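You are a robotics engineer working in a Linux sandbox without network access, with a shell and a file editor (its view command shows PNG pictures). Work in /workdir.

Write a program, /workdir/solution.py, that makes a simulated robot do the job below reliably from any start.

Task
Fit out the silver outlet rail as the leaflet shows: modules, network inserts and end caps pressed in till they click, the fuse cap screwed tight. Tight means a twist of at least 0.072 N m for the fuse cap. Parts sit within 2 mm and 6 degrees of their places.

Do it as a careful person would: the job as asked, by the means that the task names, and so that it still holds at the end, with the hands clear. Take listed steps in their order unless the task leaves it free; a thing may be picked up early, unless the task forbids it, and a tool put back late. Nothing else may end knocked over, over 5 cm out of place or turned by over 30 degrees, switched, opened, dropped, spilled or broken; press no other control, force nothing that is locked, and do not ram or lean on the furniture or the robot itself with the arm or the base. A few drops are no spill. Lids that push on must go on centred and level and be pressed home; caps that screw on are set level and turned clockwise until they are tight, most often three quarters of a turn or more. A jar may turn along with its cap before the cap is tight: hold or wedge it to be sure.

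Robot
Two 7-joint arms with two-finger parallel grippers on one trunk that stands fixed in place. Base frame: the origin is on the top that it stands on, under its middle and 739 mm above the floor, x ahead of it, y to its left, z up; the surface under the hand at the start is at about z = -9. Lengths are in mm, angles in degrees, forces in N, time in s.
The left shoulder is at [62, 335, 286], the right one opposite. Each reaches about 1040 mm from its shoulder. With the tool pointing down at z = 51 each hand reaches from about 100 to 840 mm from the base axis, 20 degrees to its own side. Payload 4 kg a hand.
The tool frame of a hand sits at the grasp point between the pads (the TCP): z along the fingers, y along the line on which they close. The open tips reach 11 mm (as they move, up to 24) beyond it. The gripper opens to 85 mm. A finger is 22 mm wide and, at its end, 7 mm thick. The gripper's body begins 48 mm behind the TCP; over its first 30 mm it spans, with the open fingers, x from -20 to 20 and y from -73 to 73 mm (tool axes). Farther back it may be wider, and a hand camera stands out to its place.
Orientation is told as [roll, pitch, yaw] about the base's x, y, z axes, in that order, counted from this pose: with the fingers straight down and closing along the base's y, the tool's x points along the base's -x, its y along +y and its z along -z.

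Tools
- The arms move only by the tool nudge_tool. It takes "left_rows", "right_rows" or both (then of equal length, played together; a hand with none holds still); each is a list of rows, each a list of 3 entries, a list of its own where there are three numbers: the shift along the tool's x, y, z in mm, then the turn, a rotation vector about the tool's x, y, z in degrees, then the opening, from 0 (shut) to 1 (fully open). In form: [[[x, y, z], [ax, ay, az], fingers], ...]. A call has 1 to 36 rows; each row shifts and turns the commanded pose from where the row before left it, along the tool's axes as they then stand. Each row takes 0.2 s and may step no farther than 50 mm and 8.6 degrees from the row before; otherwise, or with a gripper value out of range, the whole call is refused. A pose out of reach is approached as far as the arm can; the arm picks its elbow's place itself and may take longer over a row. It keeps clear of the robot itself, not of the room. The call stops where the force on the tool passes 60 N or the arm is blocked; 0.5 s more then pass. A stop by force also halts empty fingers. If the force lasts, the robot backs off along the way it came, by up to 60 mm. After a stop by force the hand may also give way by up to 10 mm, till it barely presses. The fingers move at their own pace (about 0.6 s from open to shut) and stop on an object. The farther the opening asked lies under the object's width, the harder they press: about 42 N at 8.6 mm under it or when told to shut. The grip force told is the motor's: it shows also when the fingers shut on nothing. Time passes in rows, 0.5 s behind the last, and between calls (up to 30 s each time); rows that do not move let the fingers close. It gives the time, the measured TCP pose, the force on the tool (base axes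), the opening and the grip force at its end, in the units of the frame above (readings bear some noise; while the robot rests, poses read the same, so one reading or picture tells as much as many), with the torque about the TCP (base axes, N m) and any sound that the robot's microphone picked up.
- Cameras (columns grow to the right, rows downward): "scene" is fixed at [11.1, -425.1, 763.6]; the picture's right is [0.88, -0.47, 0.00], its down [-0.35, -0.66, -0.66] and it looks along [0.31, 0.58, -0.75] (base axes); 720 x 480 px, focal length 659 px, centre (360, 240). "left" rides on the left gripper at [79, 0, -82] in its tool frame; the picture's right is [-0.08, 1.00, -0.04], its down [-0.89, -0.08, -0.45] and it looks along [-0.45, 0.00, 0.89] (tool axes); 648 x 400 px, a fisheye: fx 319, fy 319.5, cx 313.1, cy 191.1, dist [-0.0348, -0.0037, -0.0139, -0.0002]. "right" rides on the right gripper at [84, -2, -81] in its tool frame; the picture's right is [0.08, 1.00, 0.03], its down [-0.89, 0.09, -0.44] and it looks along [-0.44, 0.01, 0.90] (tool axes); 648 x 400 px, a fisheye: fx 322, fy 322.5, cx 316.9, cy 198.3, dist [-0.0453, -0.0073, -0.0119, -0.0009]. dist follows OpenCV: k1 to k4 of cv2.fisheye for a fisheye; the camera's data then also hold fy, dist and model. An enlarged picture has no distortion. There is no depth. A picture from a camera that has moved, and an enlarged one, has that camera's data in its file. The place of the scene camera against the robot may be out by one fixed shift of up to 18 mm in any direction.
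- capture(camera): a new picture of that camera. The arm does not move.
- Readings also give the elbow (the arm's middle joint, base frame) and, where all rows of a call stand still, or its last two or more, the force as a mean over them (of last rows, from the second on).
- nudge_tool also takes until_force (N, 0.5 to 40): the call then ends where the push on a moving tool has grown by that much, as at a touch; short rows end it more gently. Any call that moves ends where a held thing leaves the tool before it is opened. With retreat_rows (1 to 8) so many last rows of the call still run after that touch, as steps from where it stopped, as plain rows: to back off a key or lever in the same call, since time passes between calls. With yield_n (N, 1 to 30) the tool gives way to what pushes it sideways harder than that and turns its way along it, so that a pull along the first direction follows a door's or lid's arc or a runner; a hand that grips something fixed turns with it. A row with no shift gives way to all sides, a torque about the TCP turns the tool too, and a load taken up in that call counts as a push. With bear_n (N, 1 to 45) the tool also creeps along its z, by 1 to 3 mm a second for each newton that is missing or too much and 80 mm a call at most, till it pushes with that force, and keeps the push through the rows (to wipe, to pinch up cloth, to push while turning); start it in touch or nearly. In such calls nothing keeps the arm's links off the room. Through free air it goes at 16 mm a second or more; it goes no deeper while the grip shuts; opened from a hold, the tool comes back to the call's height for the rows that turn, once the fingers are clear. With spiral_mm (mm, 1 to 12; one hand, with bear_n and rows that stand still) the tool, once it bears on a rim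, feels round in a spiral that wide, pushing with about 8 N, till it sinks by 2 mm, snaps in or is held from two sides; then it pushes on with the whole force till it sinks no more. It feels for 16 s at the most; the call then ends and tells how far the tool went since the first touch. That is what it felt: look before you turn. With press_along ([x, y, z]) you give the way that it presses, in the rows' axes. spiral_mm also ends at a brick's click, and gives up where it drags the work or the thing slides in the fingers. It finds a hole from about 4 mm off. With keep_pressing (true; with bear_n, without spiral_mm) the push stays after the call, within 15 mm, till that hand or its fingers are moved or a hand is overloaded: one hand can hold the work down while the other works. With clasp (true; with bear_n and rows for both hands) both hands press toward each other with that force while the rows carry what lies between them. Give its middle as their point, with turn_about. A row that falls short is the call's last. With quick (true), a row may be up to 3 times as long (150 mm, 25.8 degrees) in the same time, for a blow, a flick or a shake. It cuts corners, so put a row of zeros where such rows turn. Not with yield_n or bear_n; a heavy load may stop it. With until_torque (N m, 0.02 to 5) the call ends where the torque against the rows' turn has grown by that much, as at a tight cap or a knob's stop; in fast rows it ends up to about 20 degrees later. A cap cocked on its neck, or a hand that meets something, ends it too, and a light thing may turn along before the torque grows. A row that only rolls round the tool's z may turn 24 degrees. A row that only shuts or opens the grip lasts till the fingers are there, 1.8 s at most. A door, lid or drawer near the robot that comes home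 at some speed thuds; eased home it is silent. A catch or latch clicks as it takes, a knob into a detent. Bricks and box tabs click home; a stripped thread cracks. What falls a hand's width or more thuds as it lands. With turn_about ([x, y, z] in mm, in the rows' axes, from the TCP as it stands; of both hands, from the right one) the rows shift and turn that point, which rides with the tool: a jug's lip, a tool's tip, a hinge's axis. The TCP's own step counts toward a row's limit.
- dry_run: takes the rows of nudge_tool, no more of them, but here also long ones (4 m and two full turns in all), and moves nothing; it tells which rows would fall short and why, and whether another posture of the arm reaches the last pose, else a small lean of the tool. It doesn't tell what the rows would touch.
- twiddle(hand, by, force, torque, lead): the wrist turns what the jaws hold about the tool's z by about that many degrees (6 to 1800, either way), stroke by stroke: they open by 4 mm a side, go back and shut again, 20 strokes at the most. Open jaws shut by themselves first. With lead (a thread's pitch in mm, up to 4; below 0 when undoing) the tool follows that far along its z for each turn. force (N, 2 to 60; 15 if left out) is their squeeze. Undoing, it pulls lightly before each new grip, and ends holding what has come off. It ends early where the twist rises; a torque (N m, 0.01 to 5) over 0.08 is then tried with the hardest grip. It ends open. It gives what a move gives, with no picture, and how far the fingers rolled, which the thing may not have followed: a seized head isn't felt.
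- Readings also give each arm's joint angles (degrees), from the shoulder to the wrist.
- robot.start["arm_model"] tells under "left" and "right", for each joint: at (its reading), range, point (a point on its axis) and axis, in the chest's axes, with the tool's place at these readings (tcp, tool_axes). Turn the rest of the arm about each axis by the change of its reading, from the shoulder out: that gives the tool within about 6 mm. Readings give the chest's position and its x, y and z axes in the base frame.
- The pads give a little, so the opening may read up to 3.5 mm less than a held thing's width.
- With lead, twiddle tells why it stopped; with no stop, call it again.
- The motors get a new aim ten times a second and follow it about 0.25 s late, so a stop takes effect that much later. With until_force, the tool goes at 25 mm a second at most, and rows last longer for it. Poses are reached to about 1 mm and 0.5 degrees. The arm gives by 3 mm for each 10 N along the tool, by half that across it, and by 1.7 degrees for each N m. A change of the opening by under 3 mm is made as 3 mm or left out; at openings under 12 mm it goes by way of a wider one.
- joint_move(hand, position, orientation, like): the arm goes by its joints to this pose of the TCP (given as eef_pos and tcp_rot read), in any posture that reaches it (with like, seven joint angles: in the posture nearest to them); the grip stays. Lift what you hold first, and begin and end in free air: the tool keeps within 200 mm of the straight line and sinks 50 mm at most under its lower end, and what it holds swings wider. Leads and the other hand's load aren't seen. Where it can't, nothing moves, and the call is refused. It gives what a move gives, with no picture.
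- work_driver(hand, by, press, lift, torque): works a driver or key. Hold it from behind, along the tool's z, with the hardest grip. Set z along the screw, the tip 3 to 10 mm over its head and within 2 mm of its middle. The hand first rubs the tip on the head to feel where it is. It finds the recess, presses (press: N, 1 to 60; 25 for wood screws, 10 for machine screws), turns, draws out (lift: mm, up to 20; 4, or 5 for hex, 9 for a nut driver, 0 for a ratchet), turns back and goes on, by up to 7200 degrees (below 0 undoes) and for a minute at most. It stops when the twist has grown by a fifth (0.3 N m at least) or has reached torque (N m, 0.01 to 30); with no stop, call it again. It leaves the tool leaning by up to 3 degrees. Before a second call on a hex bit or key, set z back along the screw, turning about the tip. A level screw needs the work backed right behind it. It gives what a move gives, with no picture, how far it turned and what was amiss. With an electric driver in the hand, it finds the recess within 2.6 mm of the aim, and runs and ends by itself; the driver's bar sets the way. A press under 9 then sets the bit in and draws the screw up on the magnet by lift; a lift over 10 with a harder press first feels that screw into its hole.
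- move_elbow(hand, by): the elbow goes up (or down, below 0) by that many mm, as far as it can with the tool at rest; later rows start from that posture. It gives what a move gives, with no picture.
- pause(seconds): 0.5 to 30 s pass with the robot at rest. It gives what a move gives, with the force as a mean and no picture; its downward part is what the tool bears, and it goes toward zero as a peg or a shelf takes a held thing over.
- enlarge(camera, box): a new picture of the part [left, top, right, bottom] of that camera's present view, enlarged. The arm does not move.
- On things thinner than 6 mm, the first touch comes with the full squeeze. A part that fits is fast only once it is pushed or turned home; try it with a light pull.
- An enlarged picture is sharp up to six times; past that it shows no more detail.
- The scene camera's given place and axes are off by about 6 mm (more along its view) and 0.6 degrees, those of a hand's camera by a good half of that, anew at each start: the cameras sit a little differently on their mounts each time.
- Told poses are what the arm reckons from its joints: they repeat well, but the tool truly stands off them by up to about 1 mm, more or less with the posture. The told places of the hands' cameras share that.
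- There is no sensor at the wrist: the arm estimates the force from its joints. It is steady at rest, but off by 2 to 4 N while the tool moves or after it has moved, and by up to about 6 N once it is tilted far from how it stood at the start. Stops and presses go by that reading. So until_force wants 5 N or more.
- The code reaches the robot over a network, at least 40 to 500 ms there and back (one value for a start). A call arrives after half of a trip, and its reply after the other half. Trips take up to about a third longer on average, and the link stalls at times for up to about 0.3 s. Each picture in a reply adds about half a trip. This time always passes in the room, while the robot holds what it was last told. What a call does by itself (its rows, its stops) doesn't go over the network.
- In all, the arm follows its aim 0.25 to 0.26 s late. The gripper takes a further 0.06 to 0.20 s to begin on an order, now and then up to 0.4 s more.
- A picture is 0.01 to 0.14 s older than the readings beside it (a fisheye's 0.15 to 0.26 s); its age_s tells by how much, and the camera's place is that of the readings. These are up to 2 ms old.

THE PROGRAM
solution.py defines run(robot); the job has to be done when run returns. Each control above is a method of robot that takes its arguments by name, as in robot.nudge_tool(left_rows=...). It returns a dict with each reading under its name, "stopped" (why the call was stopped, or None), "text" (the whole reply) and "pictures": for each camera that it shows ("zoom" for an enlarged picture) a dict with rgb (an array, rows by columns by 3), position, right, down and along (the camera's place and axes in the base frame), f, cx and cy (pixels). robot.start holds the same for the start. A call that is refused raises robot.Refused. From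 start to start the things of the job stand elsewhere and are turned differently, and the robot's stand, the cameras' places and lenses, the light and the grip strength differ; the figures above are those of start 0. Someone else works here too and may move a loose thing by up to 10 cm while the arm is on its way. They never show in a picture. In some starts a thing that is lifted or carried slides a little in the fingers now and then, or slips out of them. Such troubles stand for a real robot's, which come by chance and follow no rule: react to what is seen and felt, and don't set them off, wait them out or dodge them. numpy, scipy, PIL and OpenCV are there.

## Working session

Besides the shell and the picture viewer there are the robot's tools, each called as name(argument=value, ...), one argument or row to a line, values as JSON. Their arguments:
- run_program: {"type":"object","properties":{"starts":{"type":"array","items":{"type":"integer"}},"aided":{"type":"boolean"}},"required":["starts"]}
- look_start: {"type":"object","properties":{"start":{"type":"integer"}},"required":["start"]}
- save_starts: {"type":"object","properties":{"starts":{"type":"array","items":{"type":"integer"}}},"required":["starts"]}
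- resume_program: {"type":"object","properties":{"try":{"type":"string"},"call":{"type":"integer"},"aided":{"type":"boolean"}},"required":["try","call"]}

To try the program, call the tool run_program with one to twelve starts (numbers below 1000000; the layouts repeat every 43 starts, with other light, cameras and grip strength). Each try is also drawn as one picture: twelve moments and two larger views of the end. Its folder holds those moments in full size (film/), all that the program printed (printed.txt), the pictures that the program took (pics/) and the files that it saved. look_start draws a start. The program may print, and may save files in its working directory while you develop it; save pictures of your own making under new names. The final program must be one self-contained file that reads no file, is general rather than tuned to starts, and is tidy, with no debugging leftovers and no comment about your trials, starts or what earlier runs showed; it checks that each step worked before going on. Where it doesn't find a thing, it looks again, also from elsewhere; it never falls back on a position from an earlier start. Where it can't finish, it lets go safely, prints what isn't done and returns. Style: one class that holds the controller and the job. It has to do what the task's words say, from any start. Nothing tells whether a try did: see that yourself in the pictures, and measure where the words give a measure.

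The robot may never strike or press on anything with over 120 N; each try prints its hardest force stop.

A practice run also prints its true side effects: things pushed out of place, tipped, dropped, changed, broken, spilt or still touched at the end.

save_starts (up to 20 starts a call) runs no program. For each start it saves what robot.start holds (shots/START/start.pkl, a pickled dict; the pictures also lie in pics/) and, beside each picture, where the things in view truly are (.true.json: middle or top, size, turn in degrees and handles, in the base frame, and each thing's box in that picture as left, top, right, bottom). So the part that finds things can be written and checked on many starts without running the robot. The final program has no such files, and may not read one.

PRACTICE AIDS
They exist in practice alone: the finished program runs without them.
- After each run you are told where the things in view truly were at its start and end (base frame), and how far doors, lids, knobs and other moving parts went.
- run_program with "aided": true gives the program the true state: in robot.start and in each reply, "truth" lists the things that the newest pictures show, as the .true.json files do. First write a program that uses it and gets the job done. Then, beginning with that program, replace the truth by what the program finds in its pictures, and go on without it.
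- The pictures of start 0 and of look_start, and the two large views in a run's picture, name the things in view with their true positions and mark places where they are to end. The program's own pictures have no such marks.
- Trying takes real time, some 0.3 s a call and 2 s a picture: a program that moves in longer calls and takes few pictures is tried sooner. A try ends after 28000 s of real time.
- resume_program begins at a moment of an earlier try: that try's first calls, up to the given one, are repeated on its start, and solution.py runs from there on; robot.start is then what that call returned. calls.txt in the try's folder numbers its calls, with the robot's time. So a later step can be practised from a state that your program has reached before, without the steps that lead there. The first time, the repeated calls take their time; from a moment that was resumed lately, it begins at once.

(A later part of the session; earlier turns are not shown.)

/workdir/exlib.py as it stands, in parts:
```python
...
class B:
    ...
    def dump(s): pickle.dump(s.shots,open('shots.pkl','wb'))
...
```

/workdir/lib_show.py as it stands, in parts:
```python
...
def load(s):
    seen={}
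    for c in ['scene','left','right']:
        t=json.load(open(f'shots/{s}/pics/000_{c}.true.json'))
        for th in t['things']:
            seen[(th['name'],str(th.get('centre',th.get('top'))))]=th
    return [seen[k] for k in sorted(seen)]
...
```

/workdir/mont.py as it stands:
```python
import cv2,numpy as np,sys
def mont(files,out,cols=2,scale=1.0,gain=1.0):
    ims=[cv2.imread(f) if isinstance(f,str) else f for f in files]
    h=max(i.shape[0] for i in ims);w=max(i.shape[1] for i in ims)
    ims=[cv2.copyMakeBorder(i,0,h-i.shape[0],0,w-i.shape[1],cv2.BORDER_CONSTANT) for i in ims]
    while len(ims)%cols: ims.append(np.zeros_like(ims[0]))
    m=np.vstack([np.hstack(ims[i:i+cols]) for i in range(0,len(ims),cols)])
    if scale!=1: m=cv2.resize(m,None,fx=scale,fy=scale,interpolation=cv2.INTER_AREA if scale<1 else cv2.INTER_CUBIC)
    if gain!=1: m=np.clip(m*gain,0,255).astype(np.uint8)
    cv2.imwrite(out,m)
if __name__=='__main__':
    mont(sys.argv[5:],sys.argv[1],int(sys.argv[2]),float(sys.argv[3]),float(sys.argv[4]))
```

View /workdir/v/a.png

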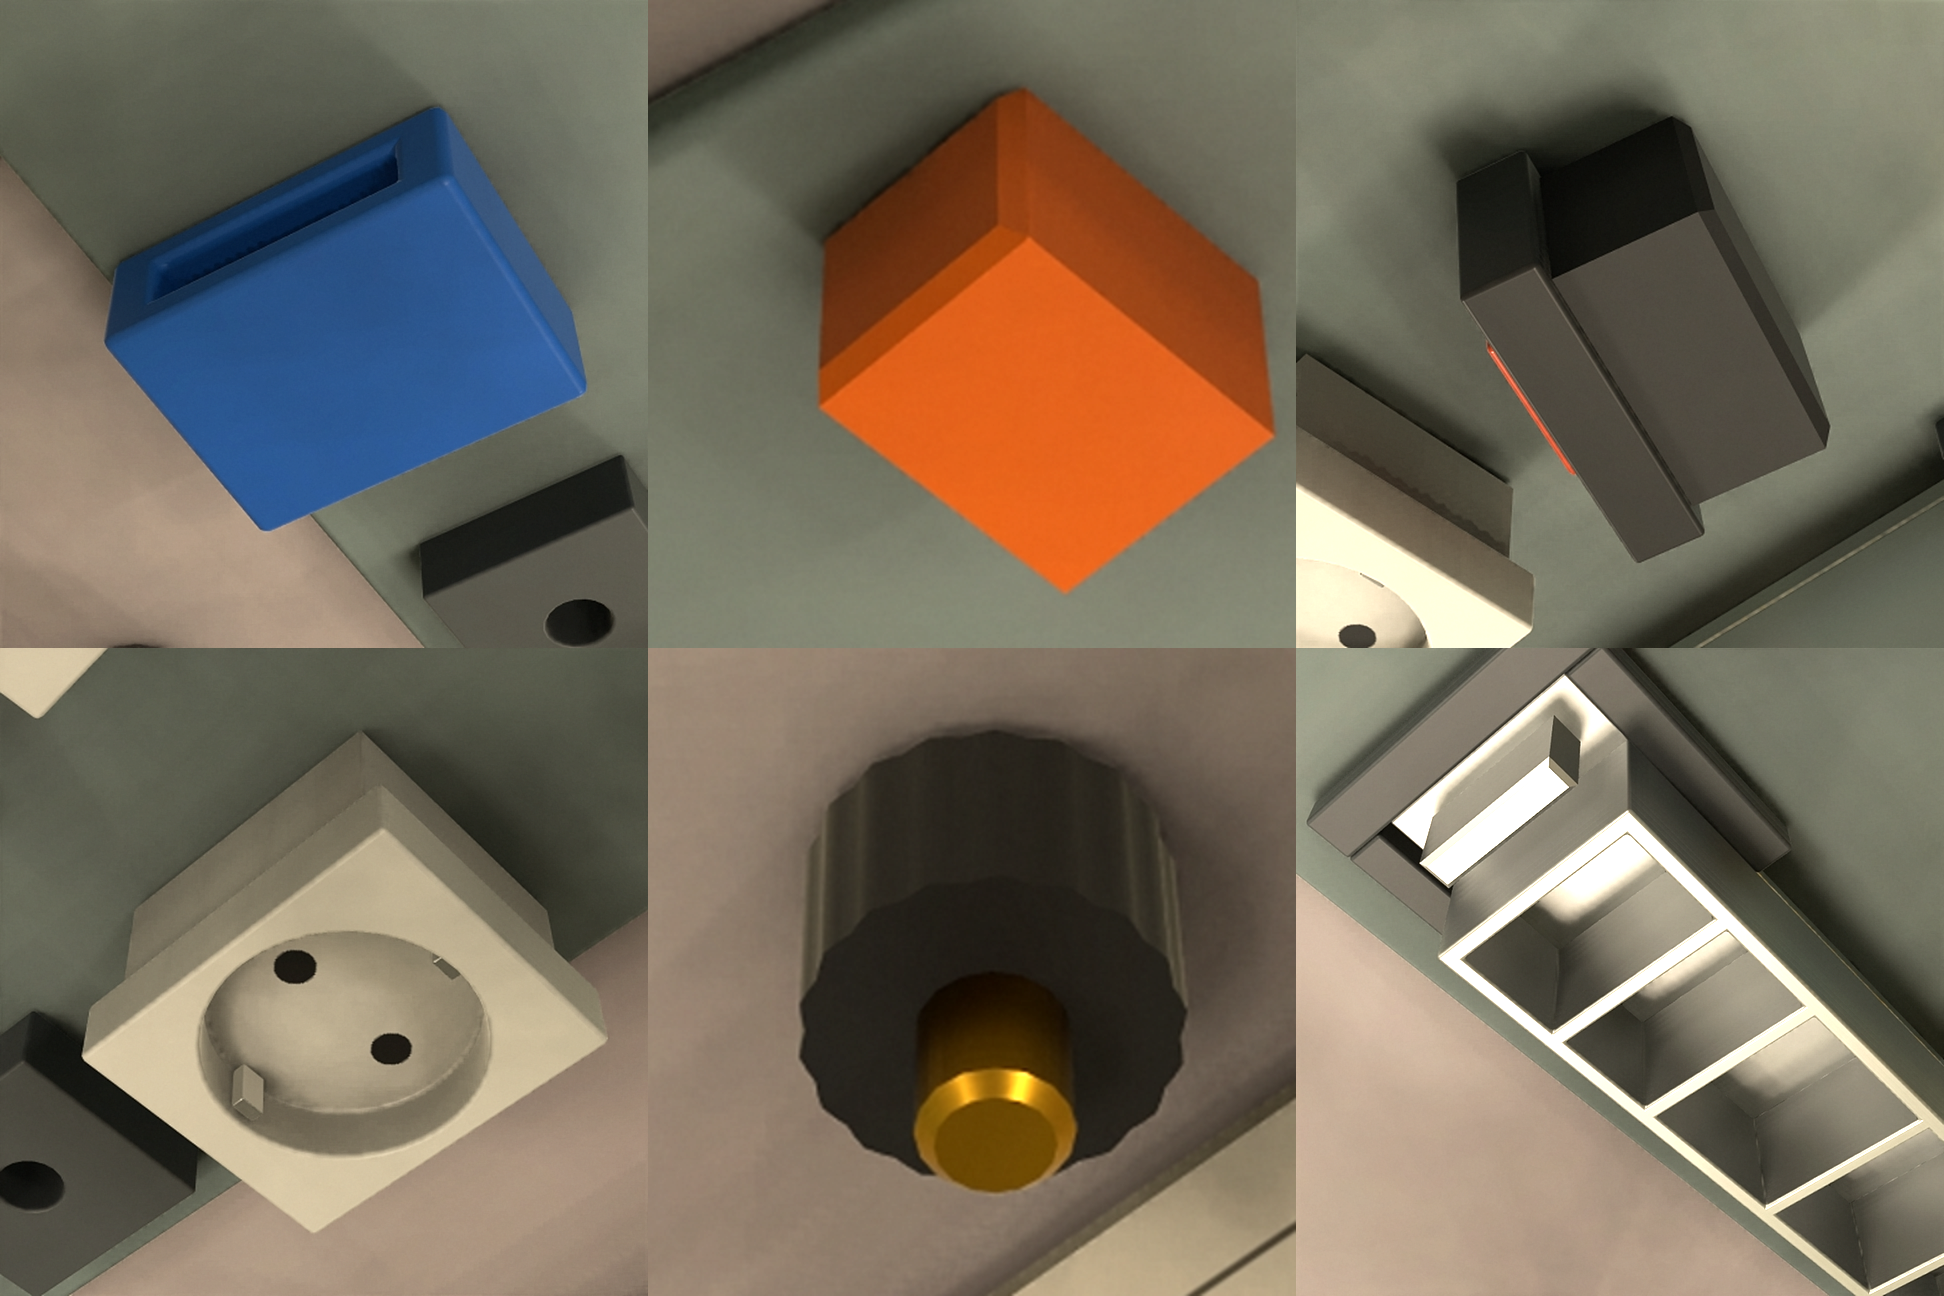

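```bash
mkdir -p /workdir/src && cd /workdir && cat > src/a_geometry.py <<'E'
"""Fits out the outlet rail: eight modules, the fuse cap, two network inserts and two end caps."""
import itertools
from types import SimpleNamespace as Record

import cv2
import numpy as np
from scipy.spatial.transform import Rotation

# ---------------------------------------------------------------------------------------------
# Poses are 4 x 4 matrices in the base frame. Lengths are in mm, angles in degrees.
# ---------------------------------------------------------------------------------------------

X, Y, Z = np.eye(3)
DOWN = np.diag([-1.0, 1.0, -1.0])


def unit(vector):
    return vector / (np.linalg.norm(vector, axis=-1, keepdims=True) + 1e-12)


def turn(vector):
    """The rotation matrix of a rotation vector."""
    return cv2.Rodrigues(np.radians(vector))[0]


def turn_of(matrix):
    """The rotation vector of a rotation matrix."""
    return Rotation.from_matrix(matrix).as_rotvec(degrees=True)


def angle_between(a, b):
    return float(np.degrees(np.arccos(np.clip(unit(a) @ unit(b), -1, 1))))


def align(a, b):
    """The smallest rotation that takes direction a to direction b."""
    return turn(unit(np.cross(a, b)) * angle_between(a, b))


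def frame(place=(0, 0, 0), axes=np.eye(3)):
    pose = np.eye(4)
    pose[:3, :3], pose[:3, 3] = axes, place
    return pose


def inverse(pose):
    return frame(-pose[:3, 3] @ pose[:3, :3], pose[:3, :3].T)


def shifted(pose, shift):
    return frame(pose[:3, 3] + shift, pose[:3, :3])


def apply(pose, points):
    return np.asarray(points) @ pose[:3, :3].T + pose[:3, 3]


def within(pose, points):
    return (np.asarray(points) - pose[:3, 3]) @ pose[:3, :3]


def apart(a, b):
    """The distance and the angle between two poses."""
    cosine = (np.trace(a[:3, :3].T @ b[:3, :3]) - 1) / 2
    return float(np.linalg.norm(a[:3, 3] - b[:3, 3])), float(np.degrees(np.arccos(np.clip(cosine, -1, 1))))


def tool_axes(yaw, tilt=0.0):
    """Fingers down, then leant about the closing line; a positive tilt raises the camera."""
    return turn(Z * yaw) @ DOWN @ turn(Y * tilt)


def box(low, high, pose=np.eye(4)):
    """A box as the pose of its middle and its half sizes."""
    low, high = np.asarray(low, float), np.asarray(high, float)
    return pose @ frame((low + high) / 2), np.abs(high - low) / 2


def placed(boxes, pose):
    return [(pose @ middle, half) for middle, half in boxes]


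def distance_to(boxes, points):
    """Each point's distance from the nearest box, below zero inside one."""
    nearest = np.full(np.shape(points)[:-1], 1e4)
    for middle, half in boxes:
        out = np.abs(within(middle, points)) - half
        gap = np.sqrt((np.maximum(out, 0) ** 2).sum(-1)) + np.minimum(out.max(-1), 0)
        nearest = np.minimum(nearest, gap)
    return nearest


def hidden(boxes, points, eye, grow=0.0):
    """Which points have a box between them and the eye."""
    covered = np.zeros(len(points), bool)
    for middle, half in boxes:
        start = within(middle, eye)
        way = within(middle, points) - start + 1e-9
        one, other = (-half - grow - start) / way, (half + grow - start) / way
        enters, leaves = np.minimum(one, other).max(1), np.maximum(one, other).min(1)
        covered |= (enters < leaves) & (enters < 1) & (leaves > 0)
    return covered


E
cat > src/b_shapes.py <<'E'
# ---------------------------------------------------------------------------------------------
# The kit's shapes, at size 1. A part stands on z = 0 as it does in the rail, x along the rail.
# ---------------------------------------------------------------------------------------------

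def oblong(width, depth, x=0.0, y=0.0):
    return np.array([[1, 1], [-1, 1], [-1, -1], [1, -1]]) * [width / 2, depth / 2] + [x, y]


def disc(diameter, x=0.0, y=0.0):
    angles = np.linspace(0, 2 * np.pi, 24, endpoint=False)
    return np.stack([np.cos(angles), np.sin(angles)], 1) * diameter / 2 + [x, y]


def make_shape(scale, solids, marks=(), spacing=2.5):
    """Sample points along a thing's edges and on its faces, and the boxes that it fills.

    A solid is (colour, lower outline, its height, upper outline, its height). A mark is an
    opening or a print on a face: (colour, outline, height, 1 if it looks up or else -1).
    """
    edges, faces, boxes, cores = [], [], [], []

    def ring(outline, height):
        return np.column_stack([outline, np.full(len(outline), height)]) * scale

    def steps(length):
        count = max(1, round(length / spacing))
        return (np.arange(count) + 0.5) / count

    def add_edge(a, b, one, other, smooth=False):
        length = np.linalg.norm(b - a)
        along = steps(length)
        edges.extend([*(a + (b - a) * t), *unit(b - a), *one, *other, smooth, length / len(along)] for t in along)

    def inside(outline, point):
        return cv2.pointPolygonTest(np.float32(outline * scale), (float(point[0]), float(point[1])), True)

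    def add_face(colour, outline, height, normal, skipped):
        low, size = outline.min(0) * scale, np.ptp(outline, axis=0) * scale
        for u, v in itertools.product(steps(size[0]), steps(size[1])):
            point = low + size * [u, v]
            if inside(outline, point) > 0.8 and all(
                    inside(mark[1], point) < -0.8 for mark in skipped if abs(mark[2] - height) < 1):
                faces.append([*point, height * scale, *normal, COLOURS.index(colour)])

    for colour, lower, foot, upper, top in solids:
        low, high = ring(lower, foot), ring(upper, top)
        sides = unit(np.cross(np.roll(low, -1, 0) - low, high - low))
        for i, side in enumerate(sides):
            j = (i + 1) % len(sides)
            add_edge(low[i], low[j], side, -Z)
            add_edge(high[i], high[j], side, Z)
            if top - foot > 3.5:
                add_edge(low[i], high[i], side, sides[i - 1], len(sides) > 4)
                for u, v in itertools.product(steps(np.linalg.norm(low[j] - low[i])), steps(top - foot)):
                    point = low[i] + (low[j] - low[i]) * u + (high[i] - low[i]) * v
                    faces.append([*point, *side, COLOURS.index(colour)])
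        add_face(colour, lower, foot, -Z, marks)
        add_face(colour, upper, top, Z, marks)
        corners = np.vstack([low, high])
        boxes.append(box(corners.min(0), corners.max(0)))
        narrow = np.minimum(np.ptp(low, axis=0), np.ptp(high, axis=0))[:2] / 2
        for share in ([1, 1],) if len(sides) == 4 else ([0.92, 0.38], [0.7, 0.7], [0.38, 0.92]):
            cores.append((boxes[-1][0], np.append(narrow * share, boxes[-1][1][2])))
    for index, (colour, outline, height, facing) in enumerate(marks):
        corners = ring(outline, height)
        for a, b in zip(corners, np.roll(corners, -1, 0)):
            add_edge(a, b, Z * facing, Z * facing)
        if colour:
            add_face(colour, outline, height, Z * facing, marks[index + 1:])

    edges, faces = np.array(edges, float), np.array(faces, float)
    faces = faces[distance_to(cores, faces[:, :3] + faces[:, 3:6] * 0.6) > 0]
    low, high = edges[:, :3].min(0), edges[:, :3].max(0)
    return Record(points=edges[:, :3], tangents=edges[:, 3:6], normals=edges[:, 6:12].reshape(-1, 2, 3),
                  smooth=edges[:, 12] > 0, lengths=edges[:, 13], spots=faces[:, :3], facing=faces[:, 3:6],
                  colours=faces[:, 6].astype(int), boxes=boxes, cores=cores, middle=(low + high) / 2,
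                  radius=float(np.linalg.norm(high - low)) / 2,
                  corners=np.vstack([ring(*pair) for solid in solids for pair in (solid[1:3], solid[3:5])]))


def prism(colour, outline, foot, top):
    return colour, outline, foot, outline, top


COLOURS = ['red', 'orange', 'yellow', 'green', 'teal', 'blue', 'rocker', 'brass', 'white', 'grey', 'black', 'silver']


E
cat > src/c_vision.py <<'E'
# ---------------------------------------------------------------------------------------------
# Seeing: shapes are searched for by their edges, fitted to them, and judged by edges and colours.
# ---------------------------------------------------------------------------------------------

def make_view(picture, camera=None, blind=()):
    """A picture with its camera's pose and the boxes that block its sight."""
    axes = Rotation.from_matrix(np.column_stack([picture[key] for key in ('right', 'down', 'along')]))
    told = frame(picture['position'], axes.as_matrix())
    return Record(rgb=picture['rgb'], camera=camera, told=told, pose=told, blind=list(blind), cache={},
                  focal=np.array([picture['f'], picture.get('fy', picture['f'])]),
                  centre=np.array([picture['cx'], picture['cy']]) - 0.5, bend=picture.get('dist'))


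def project(view, points):
    local = within(view.pose, points)
    if view.bend is None:
        return view.centre + view.focal * local[..., :2] / np.maximum(local[..., 2:], 1.0)
    angle = np.arctan2(np.linalg.norm(local[..., :2], axis=-1, keepdims=True), local[..., 2:]).clip(0, 1.3)
    bent = angle * (1 + sum(k * angle ** (2 * i + 2) for i, k in enumerate(view.bend)))
    return view.centre + view.focal * unit(local[..., :2]) * bent


def in_sight(view, points, screens=()):
    """Which points lie in the picture with nothing known in front of them."""
    pixels, eye = project(view, points), view.pose[:3, 3]
    seen = ((pixels > 3) & (pixels < np.array(view.rgb.shape[1::-1]) - 4)).all(1)
    seen &= unit(points - eye) @ view.pose[:3, 2] > 0.55
    return seen & ~hidden(view.blind, points, eye) & ~hidden(screens, points, eye, -0.3)


def sample(image, pixels):
    """The image's values at a two-dimensional array of pixel places."""
    return cv2.remap(image, np.float32(pixels), None, cv2.INTER_LINEAR, borderMode=cv2.BORDER_REPLICATE)


def smoothed(view, blur):
    """The picture in logarithmic brightness, so that edges count alike in light and shade."""
    level = max(0, round(2 * np.log2(blur / 0.8)))
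    if level not in view.cache:
        view.cache[level] = np.log(cv2.GaussianBlur(np.float32(view.rgb), (0, 0), 0.8 * 2 ** (level / 2)) + 40)
    return view.cache[level]


def facing_edges(shape, eye):
    """Which of a shape's edge points an eye (in the shape's frame) can see."""
    front = np.einsum('ijk,ik->ij', shape.normals, unit(eye - shape.points)) > 0.02
    seen = np.where(shape.smooth, front[:, 0] != front[:, 1], front.any(1))
    return seen & ~hidden(shape.cores, shape.points, eye, -0.4)


def find_edges(shape, pose, view, reach, screens=()):
    """Looks across each visible edge of a shape, up to reach mm, for the edge in the picture.

    Gives the points, the directions in space in which they were tested, how far along these the
    picture's edges lie, how clear those are (0 to 1) and what length each point stands for.
    """
    eye = view.pose[:3, 3]
    points = apply(pose, shape.points)
    seen = facing_edges(shape, within(pose, eye)) & in_sight(view, points, screens)
    if seen.sum() < 4:
        return None
    points, tangents = points[seen], shape.tangents[seen] @ pose[:3, :3].T
    across = np.cross(unit(points - eye), tangents)
    lengths = shape.lengths[seen] * np.linalg.norm(across, axis=1)
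    across = unit(across)
    pixels = project(view, points)
    per_mm, along = project(view, points + across) - pixels, project(view, points + tangents) - pixels
    zoom = float(np.median(np.linalg.norm(per_mm, axis=1)))
    step = max(reach / 10, 0.5 / zoom)
    count = int(np.ceil(reach / step)) + 2
    offsets = np.arange(-count, count + 1) * step
    blur = max(0.8, 0.8 * step * zoom)
    line = pixels[:, None] + per_mm[:, None] * offsets[:, None]
    strips = [sample(smoothed(view, blur), line + along[:, None] * aside) for aside in (-1, -0.5, 0, 0.5, 1)]
    profile = np.mean(strips, 0)
    slope = np.linalg.norm(profile[:, 2:] - profile[:, :-2], axis=2) / (2 * step * zoom)
    skew = np.linalg.norm(strips[3] - strips[1], axis=2)[:, 1:-1]
    strength = slope * np.hypot(blur, 0.9) * 2.5
    peaks = (slope[:, 1:-1] >= slope[:, :-2]) & (slope[:, 1:-1] > slope[:, 2:])
    clear = np.maximum(strength - skew, 0)[:, 1:-1]
    clear = peaks * clear ** 2 / (clear ** 2 + 0.1 ** 2)
    best = (clear * np.exp(-(offsets[2:-2] / reach) ** 2)).argmax(1)
    rows = np.arange(len(points))
    before, at, after = (slope[rows, best + i] for i in range(3))
    gaps = offsets[best + 2] + step * np.clip(0.5 * (after - before) / (2 * at - before - after + 1e-9), -1, 1)
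    return Record(points=points, across=across, gaps=gaps, clear=clear[rows, best], lengths=lengths,
                  zoom=zoom, seen=seen)


def solve_robustly(matrix, gaps, weights, tolerance, spread, drift):
    """Least squares that discounts outliers; each unknown is drawn toward -drift by its spread."""
    step = np.zeros(matrix.shape[1])
    stiffness = 1 / np.square(spread)
    for width in (3, 2, 1, 1):
        trust = weights / (1 + ((gaps - matrix @ step) / (tolerance * width)) ** 2) ** 2 / (3 * tolerance) ** 2
        step = np.linalg.solve((matrix.T * trust) @ matrix + np.diag(stiffness),
                               (matrix.T * trust) @ gaps - stiffness * drift)
    return step


def motion_rows(found, pivot):
    """How the found gaps close with a shift (mm) and a turn (degrees) about a pivot."""
    return np.hstack([found.across, np.radians(np.cross(found.points - pivot, found.across))])


def moved(pose, step, pivot):
    spin = turn(step[3:6])
    return frame(pivot + step[:3] + spin @ (pose[:3, 3] - pivot), spin @ pose[:3, :3])


def fit_pose(shape, pose, views, reaches, spread, axes=np.eye(3), screens=()):
    """Draws a shape onto the pictures' edges.

    spread tells how far it may well be off along and about the given axes. Each camera may be
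    a little off too.
    """
    size = 6 + 3 * len(views)
    spread = np.concatenate([spread, np.full(size - 6, 0.3 if len(views) > 1 else 0.001)])
    drift, basis = np.zeros(size), np.kron(np.eye(2), axes)
    slack = drift[6:].reshape(-1, 3)
    for reach in reaches:
        pivot = apply(pose, shape.middle)
        blocks, gaps, weights = [], [], []
        for i, view in enumerate(views):
            found = find_edges(shape, shifted(pose, slack[i]), view, reach, screens)
            if found:
                block = np.zeros((len(found.gaps), size))
                block[:, :6] = motion_rows(found, pivot) @ basis
                block[:, 6 + 3 * i:9 + 3 * i] = found.across
                blocks.append(block)
                gaps.append(found.gaps)
                weights.append(found.clear * found.lengths)
        if not blocks:
            break
        step = solve_robustly(np.vstack(blocks), np.concatenate(gaps), np.concatenate(weights),
                              reach / 3, spread, drift)
        drift += step
        pose = moved(pose, basis @ step[:6], pivot)
    return pose, slack


E
cat > dims.py <<'E'
import pickle,sys
for f in ('a_geometry','b_shapes','c_vision'): exec(open(f'src/{f}.py').read())
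from mont import mont
D=dict(rl=303,rw=52,rh=34,bw=3,bd=46,tx=161,tw=7,td=38,th=24,tc=1.5,fl=342,fh=3,
 fx=0.6,fy=52,f0=23,f1=33,bx=3.8,by=45.2,c=1.5,sd=37,pin=9.5,pd=5.5,pz=24,kw=15,kd=26,kz=36,
 hw=15.6,hd=17.6,hy=11,gw=13,gd=5,gy=10,vw=6,vd=15,fd=9.5,
 ex=18.4,ey=52,e0=0,ez=41,sw=8,sl=39,ix=15,iy=17,iz=21.5,ic=1.5,pw=11,pl=13,cd=22.8,c0=10,c1=26.7,st=9)
def shape(name,d,s):
    d=Record(**d)
    if name=='rail':
        W=[30,30,45,45,45,30,30,45]; xs=np.cumsum(W)-np.array(W)/2-150
        so=[prism('silver',oblong(d.rl,d.rw),0,d.rh)]
        for m in (-1,1): so+=[prism('silver',oblong(d.tw,d.td,m*d.tx),d.fh,d.th-d.tc),('silver',oblong(d.tw,d.td,m*d.tx),d.th-d.tc,oblong(d.tw-2*d.tc,d.td-2*d.tc,m*d.tx),d.th)]
        return make_shape(s,so,[(None,oblong(w-d.bw,d.bd,x),d.rh,1) for w,x in zip(W,xs)],spacing=4)
    if name=='blue': return make_shape(s,[prism('blue',oblong(d.ex,d.ey),d.e0,d.ez)],[(None,oblong(d.sw,d.sl),0,-1)])
    if name=='network': return make_shape(s,[('orange',oblong(d.ix-2*d.ic,d.iy-2*d.ic),0,oblong(d.ix,d.iy),d.ic),prism('orange',oblong(d.ix,d.iy),d.ic,d.iz)],[('black',oblong(d.pw,d.pl),d.iz,1)])
    if name=='fuse': return make_shape(s,[prism('brass',disc(d.st),0,d.c0),prism('black',disc(d.cd),d.c0,d.c1)])
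    w=45 if name in('white','red','teal') else 30
    so=[(name,oblong(w-d.bx-2*d.c,d.by-2*d.c),0,oblong(w-d.bx,d.by),d.c),prism(name,oblong(w-d.bx,d.by),d.c,d.f0),prism(name,oblong(w-d.fx,d.fy),d.f0,d.f1)]; mk=[]
    if name in('white','red'): mk=[(None,disc(d.sd),33,1)]
    if name=='black': so.append(prism('rocker',oblong(d.kw,d.kd),33,d.kz))
    if name=='teal': mk=[(None,oblong(d.hw,d.hd,0,m*d.hy),33,1) for m in(-1,1)]
    if name=='green': mk=[('black',oblong(d.gw,d.gd,0,m*d.gy),33,1) for m in(-1,1)]
    if name=='yellow': mk=[('black',oblong(d.vw,d.vd),33,1)]
    if name=='grey': mk=[(None,disc(d.fd),33,1)]
    return make_shape(s,so,mk)
def draw(sh,pose,v,im=None,col=(0,255,0)):
    im=v.rgb[...,::-1].copy() if im is None else im
    P=apply(pose,sh.points); ok=facing_edges(sh,within(pose,v.pose[:3,3]))&in_sight(v,P)
    for u in project(v,P[ok]): cv2.circle(im,(int(u[0]*16),int(u[1]*16)),20,col,-1,cv2.LINE_AA,4)
    return im
def score(sh,pose,vs,sl):
    a=b=0
    for v,k in zip(vs,sl):
        f=find_edges(sh,shifted(pose,k),v,1.0)
        if f: a+=(f.lengths*f.clear*np.exp(-(f.gaps/.5)**2)).sum(); b+=f.lengths.sum()
    return a/max(b,1)
if __name__=='__main__':
  objs=[]
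  for st in (2,15):
    S=pickle.load(open(f'runs/009_start{st}/shots.pkl','rb')); T=S.pop()
    bd=[t for t in T if 'board' in t['name']][0]; s=bd['size'][0]/540
    B=frame([*bd['centre'][:2],bd['foot_top_z'][0]+6*s],turn(Z*bd['yaw']))
    views=[make_view(p,h) for h,p,r in S]
    items=[('rail',[B@frame([0,-75*s,0])])]
    for t in T:
        n=t['name'].split()[0]
        if not any(w in t['name'] for w in ('module','cap','insert')): continue
        sh=shape(n,D,s); c=[]
        for k in range(4):
          for ax in (X,Y):
            R=turn(Z*(t['yaw']+90*k))@turn(ax*t['tilt']); c.append(frame(np.array(t['centre'])-R@sh.middle,R))
        items.append((n,c if t['tilt']>45 else c[:1]))
    for n,c in items:
        sh=shape(n,D,s); vs=[v for v in views if in_sight(v,apply(c[0],sh.points)).mean()>(0.25 if n=='rail' else .9)]
        u=[]
        for v in vs:
            if all(apart(v.pose,w.pose)[0]>15 for w in u): u.append(v)
        vs=u
        if not vs: continue
        best=None
        for p in c:
            sl=[]
            for v in vs:
                q,_=fit_pose(sh,p,[v],[6,5,4,3,2,1.5],[4,4,1,.1,.1,.1],axes=v.pose[:3,:3]); sl.append(apply(q,sh.middle)-apply(p,sh.middle))
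            sc=score(sh,p,vs,sl)
            if best is None or sc>best[0]: best=(sc,p,sl)
        keep=[i for i,v in enumerate(vs) if score(sh,best[1],[v],[best[2][i]])>.2]
        print(st,n,len(vs),len(keep),round(best[0],2),np.round(best[2],1)[:3].tolist())
        objs.append(Record(st=st,n=n,s=s,pose=best[1],views=[vs[i] for i in keep],slack=[best[2][i] for i in keep]))
    for v in views: v.cache={}
  pickle.dump(objs,open('v/objs.pkl','wb'))
  mont([draw(shape(o.n,D,o.s),shifted(o.pose,o.slack[i]),o.views[i]) for o in objs if o.views for i in ((0,-1,-3) if o.n=='rail' else (0,))],'v/a.png',6,0.5)
E
time python3 dims.py
```

```text
2 rail 18 18 0.48 [[-2.4, 0.4, -1.8], [-0.5, -0.8, -3.0], [-1.2, 0.1, 1.1]]
2 black 4 4 0.59 [[-1.3, -4.4, 2.5], [-5.6, 0.6, 2.5], [0.2, 4.5, 1.8]]
2 grey 5 5 0.46 [[-3.5, 3.7, 0.6], [-3.3, 2.8, 0.0], [-0.6, -2.3, -0.8]]
2 white 4 4 0.55 [[-3.4, 0.3, -2.1], [-1.2, -2.6, -1.0], [1.1, -0.5, -0.5]]
2 white 4 4 0.48 [[-2.7, -4.3, 1.7], [-4.5, 1.7, 3.2], [1.3, 4.9, 3.4]]
2 red 4 4 0.56 [[-5.2, 3.8, 0.0], [-1.7, -2.7, -0.3], [-1.2, 0.7, -1.7]]
2 green 3 3 0.59 [[-4.0, 1.7, -0.1], [-1.3, -2.0, -0.0], [-0.1, 0.3, -1.2]]
2 yellow 4 4 0.64 [[-3.7, 1.5, -1.4], [-1.5, -2.4, -0.9], [-0.1, -1.2, -0.5]]
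2 teal 5 4 0.46 [[-2.4, 1.5, 1.0], [-1.9, -4.2, 2.5], [-4.7, 1.2, 3.2]]
2 fuse 4 4 0.46 [[-1.1, -4.6, 1.0], [-4.9, 0.7, 1.6], [0.9, 5.4, 1.6]]
2 network 4 4 0.41 [[0.8, -3.9, 2.2], [-4.6, 0.6, 1.3], [1.0, 4.9, 1.3]]
2 blue 6 6 0.53 [[-4.1, 2.9, -0.6], [-4.0, 2.4, -0.9], [-0.9, -2.7, -1.5]]
2 network 3 0 0.11 [[-0.3, -0.9, 0.1], [1.6, 0.9, -0.8], [4.3, 1.2, 2.0]]
2 blue 4 0 0.12 [[-0.8, -2.4, 0.3], [-2.3, -0.4, 1.3], [0.2, 1.9, 0.7]]
15 rail 19 19 0.52 [[-3.5, 2.0, -1.6], [-2.7, 2.5, -2.5], [-3.2, 3.3, 0.2]]
15 black 7 7 0.46 [[0.7, 3.1, -0.9], [0.9, 2.9, -0.8], [1.8, 2.8, -0.4]]
15 grey 3 3 0.42 [[-0.5, 3.4, -1.0], [1.1, 3.0, -0.5], [2.3, 2.3, 0.0]]
15 white 6 6 0.38 [[-0.0, 3.0, -0.7], [0.7, 2.1, 0.0], [1.3, 1.5, -0.7]]
15 white 6 6 0.62 [[-1.8, 4.1, -1.5], [0.4, 3.9, -0.7], [0.7, 3.8, -0.6]]
15 red 5 5 0.42 [[-1.0, 3.1, -0.9], [-1.4, 3.0, -0.8], [0.7, 2.5, -0.8]]
15 green 3 3 0.52 [[-0.9, 3.5, -0.5], [-0.1, 3.1, -0.3], [0.6, 3.0, 0.2]]
15 yellow 6 6 0.61 [[-1.5, 3.5, -1.5], [0.7, 2.9, -1.1], [0.9, 3.0, -1.0]]
15 teal 4 4 0.53 [[0.4, 2.7, -1.0], [0.8, 2.7, -1.0], [1.0, 2.4, -0.3]]
15 fuse 5 5 0.36 [[1.0, 1.7, -0.1], [0.4, 1.8, -0.1], [2.7, -1.2, 0.3]]
15 network 6 6 0.71 [[0.6, 2.8, -0.3], [2.3, 1.3, -0.2], [0.5, 2.0, -0.1]]
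15 blue 4 4 0.51 [[0.4, 2.0, -0.6], [-0.1, 2.4, -0.7], [0.7, 1.6, -0.1]]
15 network 4 1 0.16 [[0.2, 2.3, -0.0], [2.3, 0.1, -0.3], [-0.8, -2.4, 0.3]]
15 blue 5 5 0.29 [[2.9, 1.8, -0.3], [1.7, 2.7, 0.6], [1.4, -1.9, 0.9]]
real	0m10.337s
user	0m8.467s
sys	0m1.920s
```

View /workdir/v/a.png

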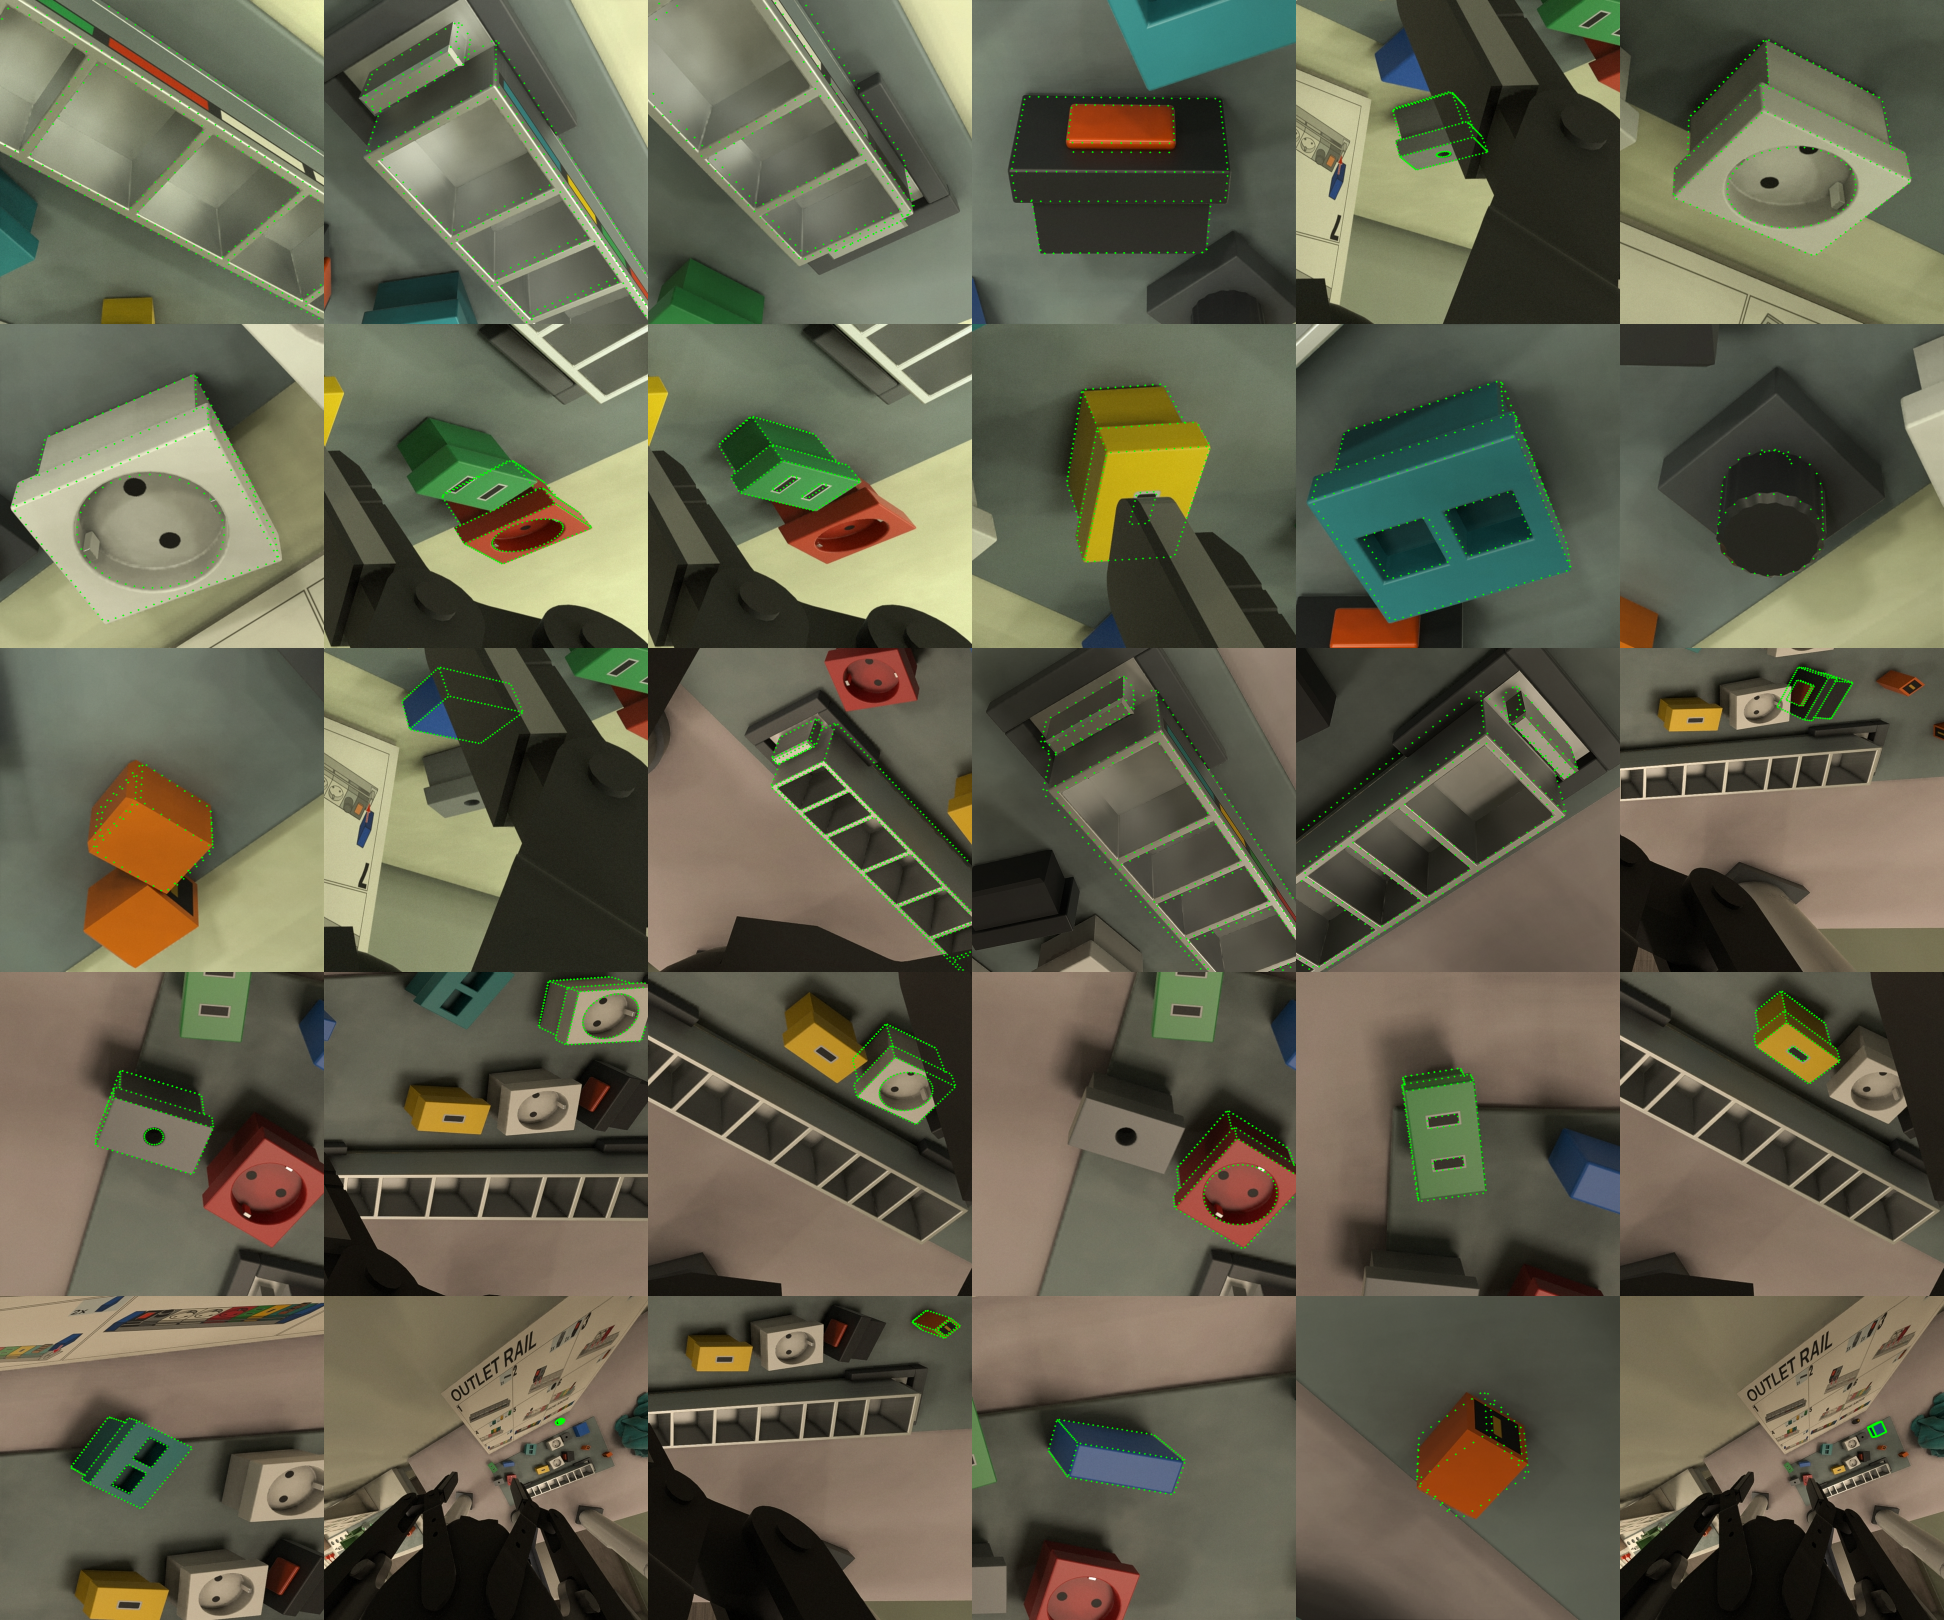

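```bash
cd /workdir && cat > dims2.py <<'E'
from dims import *
objs=[o for o in pickle.load(open('v/objs.pkl','rb'))]
D.update(rl=304,bw=4,tx=162,gw=14,gd=6.5,vw=7.5,vd=16.5)
names=list(D); fixed={'rh','f1','ez','fl','fh','iz','c1','kz'}
cams={(st,h):np.zeros(6) for st in (2,15) for h in ('left','right')}; ck=list(cams)
def setcam(o):
    for v in o.views: c=cams[o.st,v.camera]; v.pose=v.told@frame(c[:3],turn(c[3:]))
# initial camera offsets from slack
for k in ck:
    A=[];b=[]
    for o in objs:
        if o.st==k[0] and o.n!='network':
            for v,s in zip(o.views,o.slack):
                if v.camera==k[1] and o.n!='rail':
                    P=within(v.told,o.pose[:3,3]); A.append(np.hstack([np.eye(3),np.radians(np.cross(np.eye(3),P).T)])); b.append(-s@v.told[:3,:3])
    A=np.vstack(A);b=np.concatenate(b); cams[k]=np.linalg.solve(A.T@A+np.diag([.1,.1,.1,8,8,8]),A.T@b)
def bundle(reaches):
  for reach in reaches:
    n0=len(names); n1=n0+24; n2=n1+6*len(objs); N=n2+3*sum(len(o.views) for o in objs)
    M=[];G=[];W=[];k=n2
    for oi,o in enumerate(objs):
        setcam(o); sh=shape(o.n,D,o.s); dP={}
        for j,n in enumerate(names):
            if n in fixed or n not in use(o.n): continue
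            s2=shape(o.n,{**D,n:D[n]+1e-4},o.s)
            if len(s2.points)==len(sh.points): dP[j]=(s2.points-sh.points)/1e-4@o.pose[:3,:3].T
        for v,sl in zip(o.views,o.slack):
            f=find_edges(sh,shifted(o.pose,sl),v,reach)
            if f and f.zoom>2:
                m=np.zeros((len(f.gaps),N),np.float32)
                for j in dP: m[:,j]=(dP[j][f.seen]*f.across).sum(1)
                c=n0+6*ck.index((o.st,v.camera)); m[:,c:c+6]=-motion_rows(f,v.pose[:3,3])@np.kron(np.eye(2),v.pose[:3,:3])
                m[:,n1+6*oi:n1+6*oi+6]=motion_rows(f,o.pose[:3,3]); m[:,k:k+3]=f.across
                M.append(m);G.append(f.gaps);W.append(f.clear*f.lengths)
            k+=3
    spread=np.r_[np.full(n0,1.0),np.tile([3,3,4,.4,.4,.4],4),np.concatenate([[2,2,2,.01,.01,1] if o.n=='rail' else [2,2,2,2,2,2] for o in objs]),np.full(N-n2,.4)]
    drift=np.r_[np.zeros(n0),np.concatenate([cams[c] for c in ck]),np.zeros(n2-n1),np.concatenate([np.ravel(o.slack) for o in objs])]
    st=solve_robustly(np.vstack(M).astype(float),np.concatenate(G),np.concatenate(W),reach/3,spread,drift)
    for j,n in enumerate(names): D[n]+=st[j]
    for i,c in enumerate(ck): cams[c]+=st[n0+6*i:n0+6*i+6]
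    k=n2
    for oi,o in enumerate(objs):
        o.pose=moved(o.pose,st[n1+6*oi:n1+6*oi+6],o.pose[:3,3])
        for i in range(len(o.views)): o.slack[i]=o.slack[i]+st[k:k+3]; k+=3
def use(n):
    m='fx fy f0 bx by c '
    return {'rail':'rl rw bw bd tx tw td th tc','blue':'ex ey sw sl e0','network':'ix iy ic pw pl','fuse':'cd c0 st','white':m+'sd','red':m+'sd','black':m+'kw kd','teal':m+'hw hd hy','green':m+'gw gd gy','yellow':m+'vw vd','grey':m+'fd'}[n].split()
SS={st:pickle.load(open(f'runs/009_start{st}/shots.pkl','rb'))[:-1] for st in (2,15)}
for o in objs:
    if o.n in('network','blue'):
        sh=shape(o.n,D,o.s); o.views=[make_view(p,h) for h,p,r in SS[o.st] if np.linalg.norm(r['target']-apply(o.pose,sh.middle))<5 and h=='right']; setcam(o)
        if o.views:
            c=apply(o.pose,sh.middle); res=[]
            for a in range(0,360,15):
                R=turn(Z*a)@o.pose[:3,:3]; q,sl=fit_pose(sh,frame(c-R@sh.middle,R),o.views,[3,2,1.5,1],[2,2,2,2,2,10]); res.append((score(sh,q,o.views,sl),a,q))
            res.sort(key=lambda r:-r[0]); o.pose=res[0][2]; print(o.n,[(round(r[0],2),r[1]) for r in res[:8]])
    o.slack=[np.zeros(3) for v in o.views]
del SS
objs=[o for o in objs if o.views]
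for r in ([2.5,2],[1.5,1.5],[1,1],[.7,.7]):
    bundle(r)
    for o in objs:
        for v in o.views: v.cache={}
print({k:round(float(v),2) for k,v in D.items()}); print({k:v.round(2) for k,v in cams.items()})
for o in objs:
    sh=shape(o.n,D,o.s); print(o.st,o.n,apply(o.pose,sh.middle).round(1),round(angle_between(o.pose[:3,2],Z),1),round(score(sh,o.pose,o.views,o.slack),2),np.std(o.slack,0).round(2))
mont([draw(shape(o.n,D,o.s),shifted(o.pose,o.slack[i]),o.views[i]) for o in objs if o.n in('rail','teal','network','blue') for i in ((-1,-3) if o.n=='rail' else (-1,))],'v/a.png',4,0.75)
E
time python3 dims2.py
```

```text
network [(np.float64(0.51), 165), (np.float64(0.51), 180), (np.float64(0.51), 195), (np.float64(0.43), 210), (np.float64(0.41), 15), (np.float64(0.41), 0), (np.float64(0.33), 270), (np.float64(0.31), 345)]
blue [(np.float64(0.73), 0), (np.float64(0.73), 345), (np.float64(0.67), 180), (np.float64(0.66), 165), (np.float64(0.58), 330), (np.float64(0.52), 150), (np.float64(0.09), 240), (np.float64(0.08), 60)]
network [(np.float64(0.79), 165), (np.float64(0.79), 345), (np.float64(0.78), 195), (np.float64(0.78), 15), (np.float64(0.78), 0), (np.float64(0.78), 180), (np.float64(0.48), 90), (np.float64(0.48), 270)]
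network [(np.float64(0.56), 30), (np.float64(0.56), 15), (np.float64(0.56), 0), (np.float64(0.51), 210), (np.float64(0.51), 195), (np.float64(0.5), 180), (np.float64(0.3), 285), (np.float64(0.26), 105)]
blue [(np.float64(0.39), 0), (np.float64(0.37), 180), (np.float64(0.28), 345), (np.float64(0.27), 165), (np.float64(0.24), 15), (np.float64(0.16), 195), (np.float64(0.09), 270), (np.float64(0.08), 90)]
{'rl': 303.8, 'rw': 51.29, 'rh': 34.0, 'bw': 3.8, 'bd': 44.73, 'tx': 161.82, 'tw': 8.04, 'td': 36.22, 'th': 24.32, 'tc': 1.16, 'fl': 342.0, 'fh': 3.0, 'fx': 0.82, 'fy': 51.74, 'f0': 22.4, 'f1': 33.0, 'bx': 4.78, 'by': 43.29, 'c': 1.85, 'sd': 37.83, 'pin': 9.5, 'pd': 5.5, 'pz': 24.0, 'kw': 14.05, 'kd': 25.95, 'kz': 36.0, 'hw': 15.84, 'hd': 17.66, 'hy': 11.5, 'gw': 13.69, 'gd': 6.19, 'gy': 10.35, 'vw': 7.86, 'vd': 17.58, 'fd': 10.44, 'ex': 16.91, 'ey': 51.57, 'e0': 0.19, 'ez': 41.0, 'sw': 9.92, 'sl': 38.75, 'ix': 15.06, 'iy': 17.06, 'iz': 21.5, 'ic': 1.13, 'pw': 11.89, 'pl': 12.93, 'cd': 22.76, 'c0': 11.67, 'c1': 26.7, 'st': 9.1}
{(2, 'left'): array([ 0.28,  1.7 ,  1.21, -0.2 , -0.51, -0.04]), (2, 'right'): array([ 4.87, -1.84,  5.78, -0.01, -0.31, -0.03]), (15, 'left'): array([ 2.09,  0.24,  1.22, -0.21,  0.09,  0.02]), (15, 'right'): array([-1.64, -1.91, -5.42, -0.15, -0.16,  0.02])}
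2 rail [251.2 112.9  26.1] 0.0 0.75 [0.26 0.23 0.21]
2 black [387.7  13.8  23.4] 85.0 0.8 [0.21 0.18 0.12]
2 grey [475.9 411.6  19.2] 0.1 0.63 [0.17 0.23 0.28]
2 white [434.8 150.3  24.8] 0.1 0.78 [0.16 0.28 0.31]
2 white [471.1  72.5  25.4] 0.1 0.82 [0.33 0.32 0.3 ]
2 red [318.9 385.2  25.3] 0.1 0.72 [0.17 0.2  0.1 ]
2 green [320.7 308.   25.6] 0.3 0.75 [0.14 0.16 0.21]
2 yellow [364.  195.3  25.5] 0.1 0.81 [0.21 0.07 0.17]
2 teal [342.4  73.5  25.4] 0.1 0.82 [0.13 0.16 0.15]
2 fuse [455.9   7.3  23. ] 0.1 0.48 [0.07 0.22 0.14]
2 network [472.1 -62.2  16.1] 90.2 0.76 [0.1  0.06 0.11]
2 blue [406.3 -93.7  18. ] 90.5 0.81 [0.12 0.14 0.2 ]
15 rail [ 243.6 -134.4   12.2] 0.0 0.83 [0.2  0.21 0.21]
15 black [ 366.  -170.2    9.5] 84.7 0.77 [0.25 0.09 0.14]
15 grey [214.1 139.4  12. ] 0.7 0.47 [0. 0. 0.]
15 white [418.8 -98.2  11.9] 0.2 0.74 [0.1  0.19 0.25]
15 white [ 334.2 -113.9   12.6] 0.1 0.82 [0.16 0.15 0.16]
15 red [231.6  76.1  12.1] 0.3 0.5 [0.18 0.01 0.04]
15 green [287.7 174.9   9. ] 1.4 0.63 [0.17 0.25 0.01]
15 yellow [295.5 -60.1  12.6] 0.2 0.86 [0.15 0.15 0.14]
15 teal [388.8   4.2  11.6] 0.6 0.72 [0.06 0.16 0.08]
15 fuse [ 523.3 -119.7    4. ] 179.8 0.47 [0.07 0.09 0.07]
15 network [ 408.5 -238.4    6.1] 0.0 0.92 [0.14 0.19 0.09]
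15 network [ 382.9 -335.4    2.2] 90.1 0.57 [0.12 0.13 0.08]
15 blue [ 487.1 -207.6    4.5] 90.2 0.76 [0.24 0.23 0.23]
real	0m43.525s
user	0m49.379s
sys	0m1.990s
```

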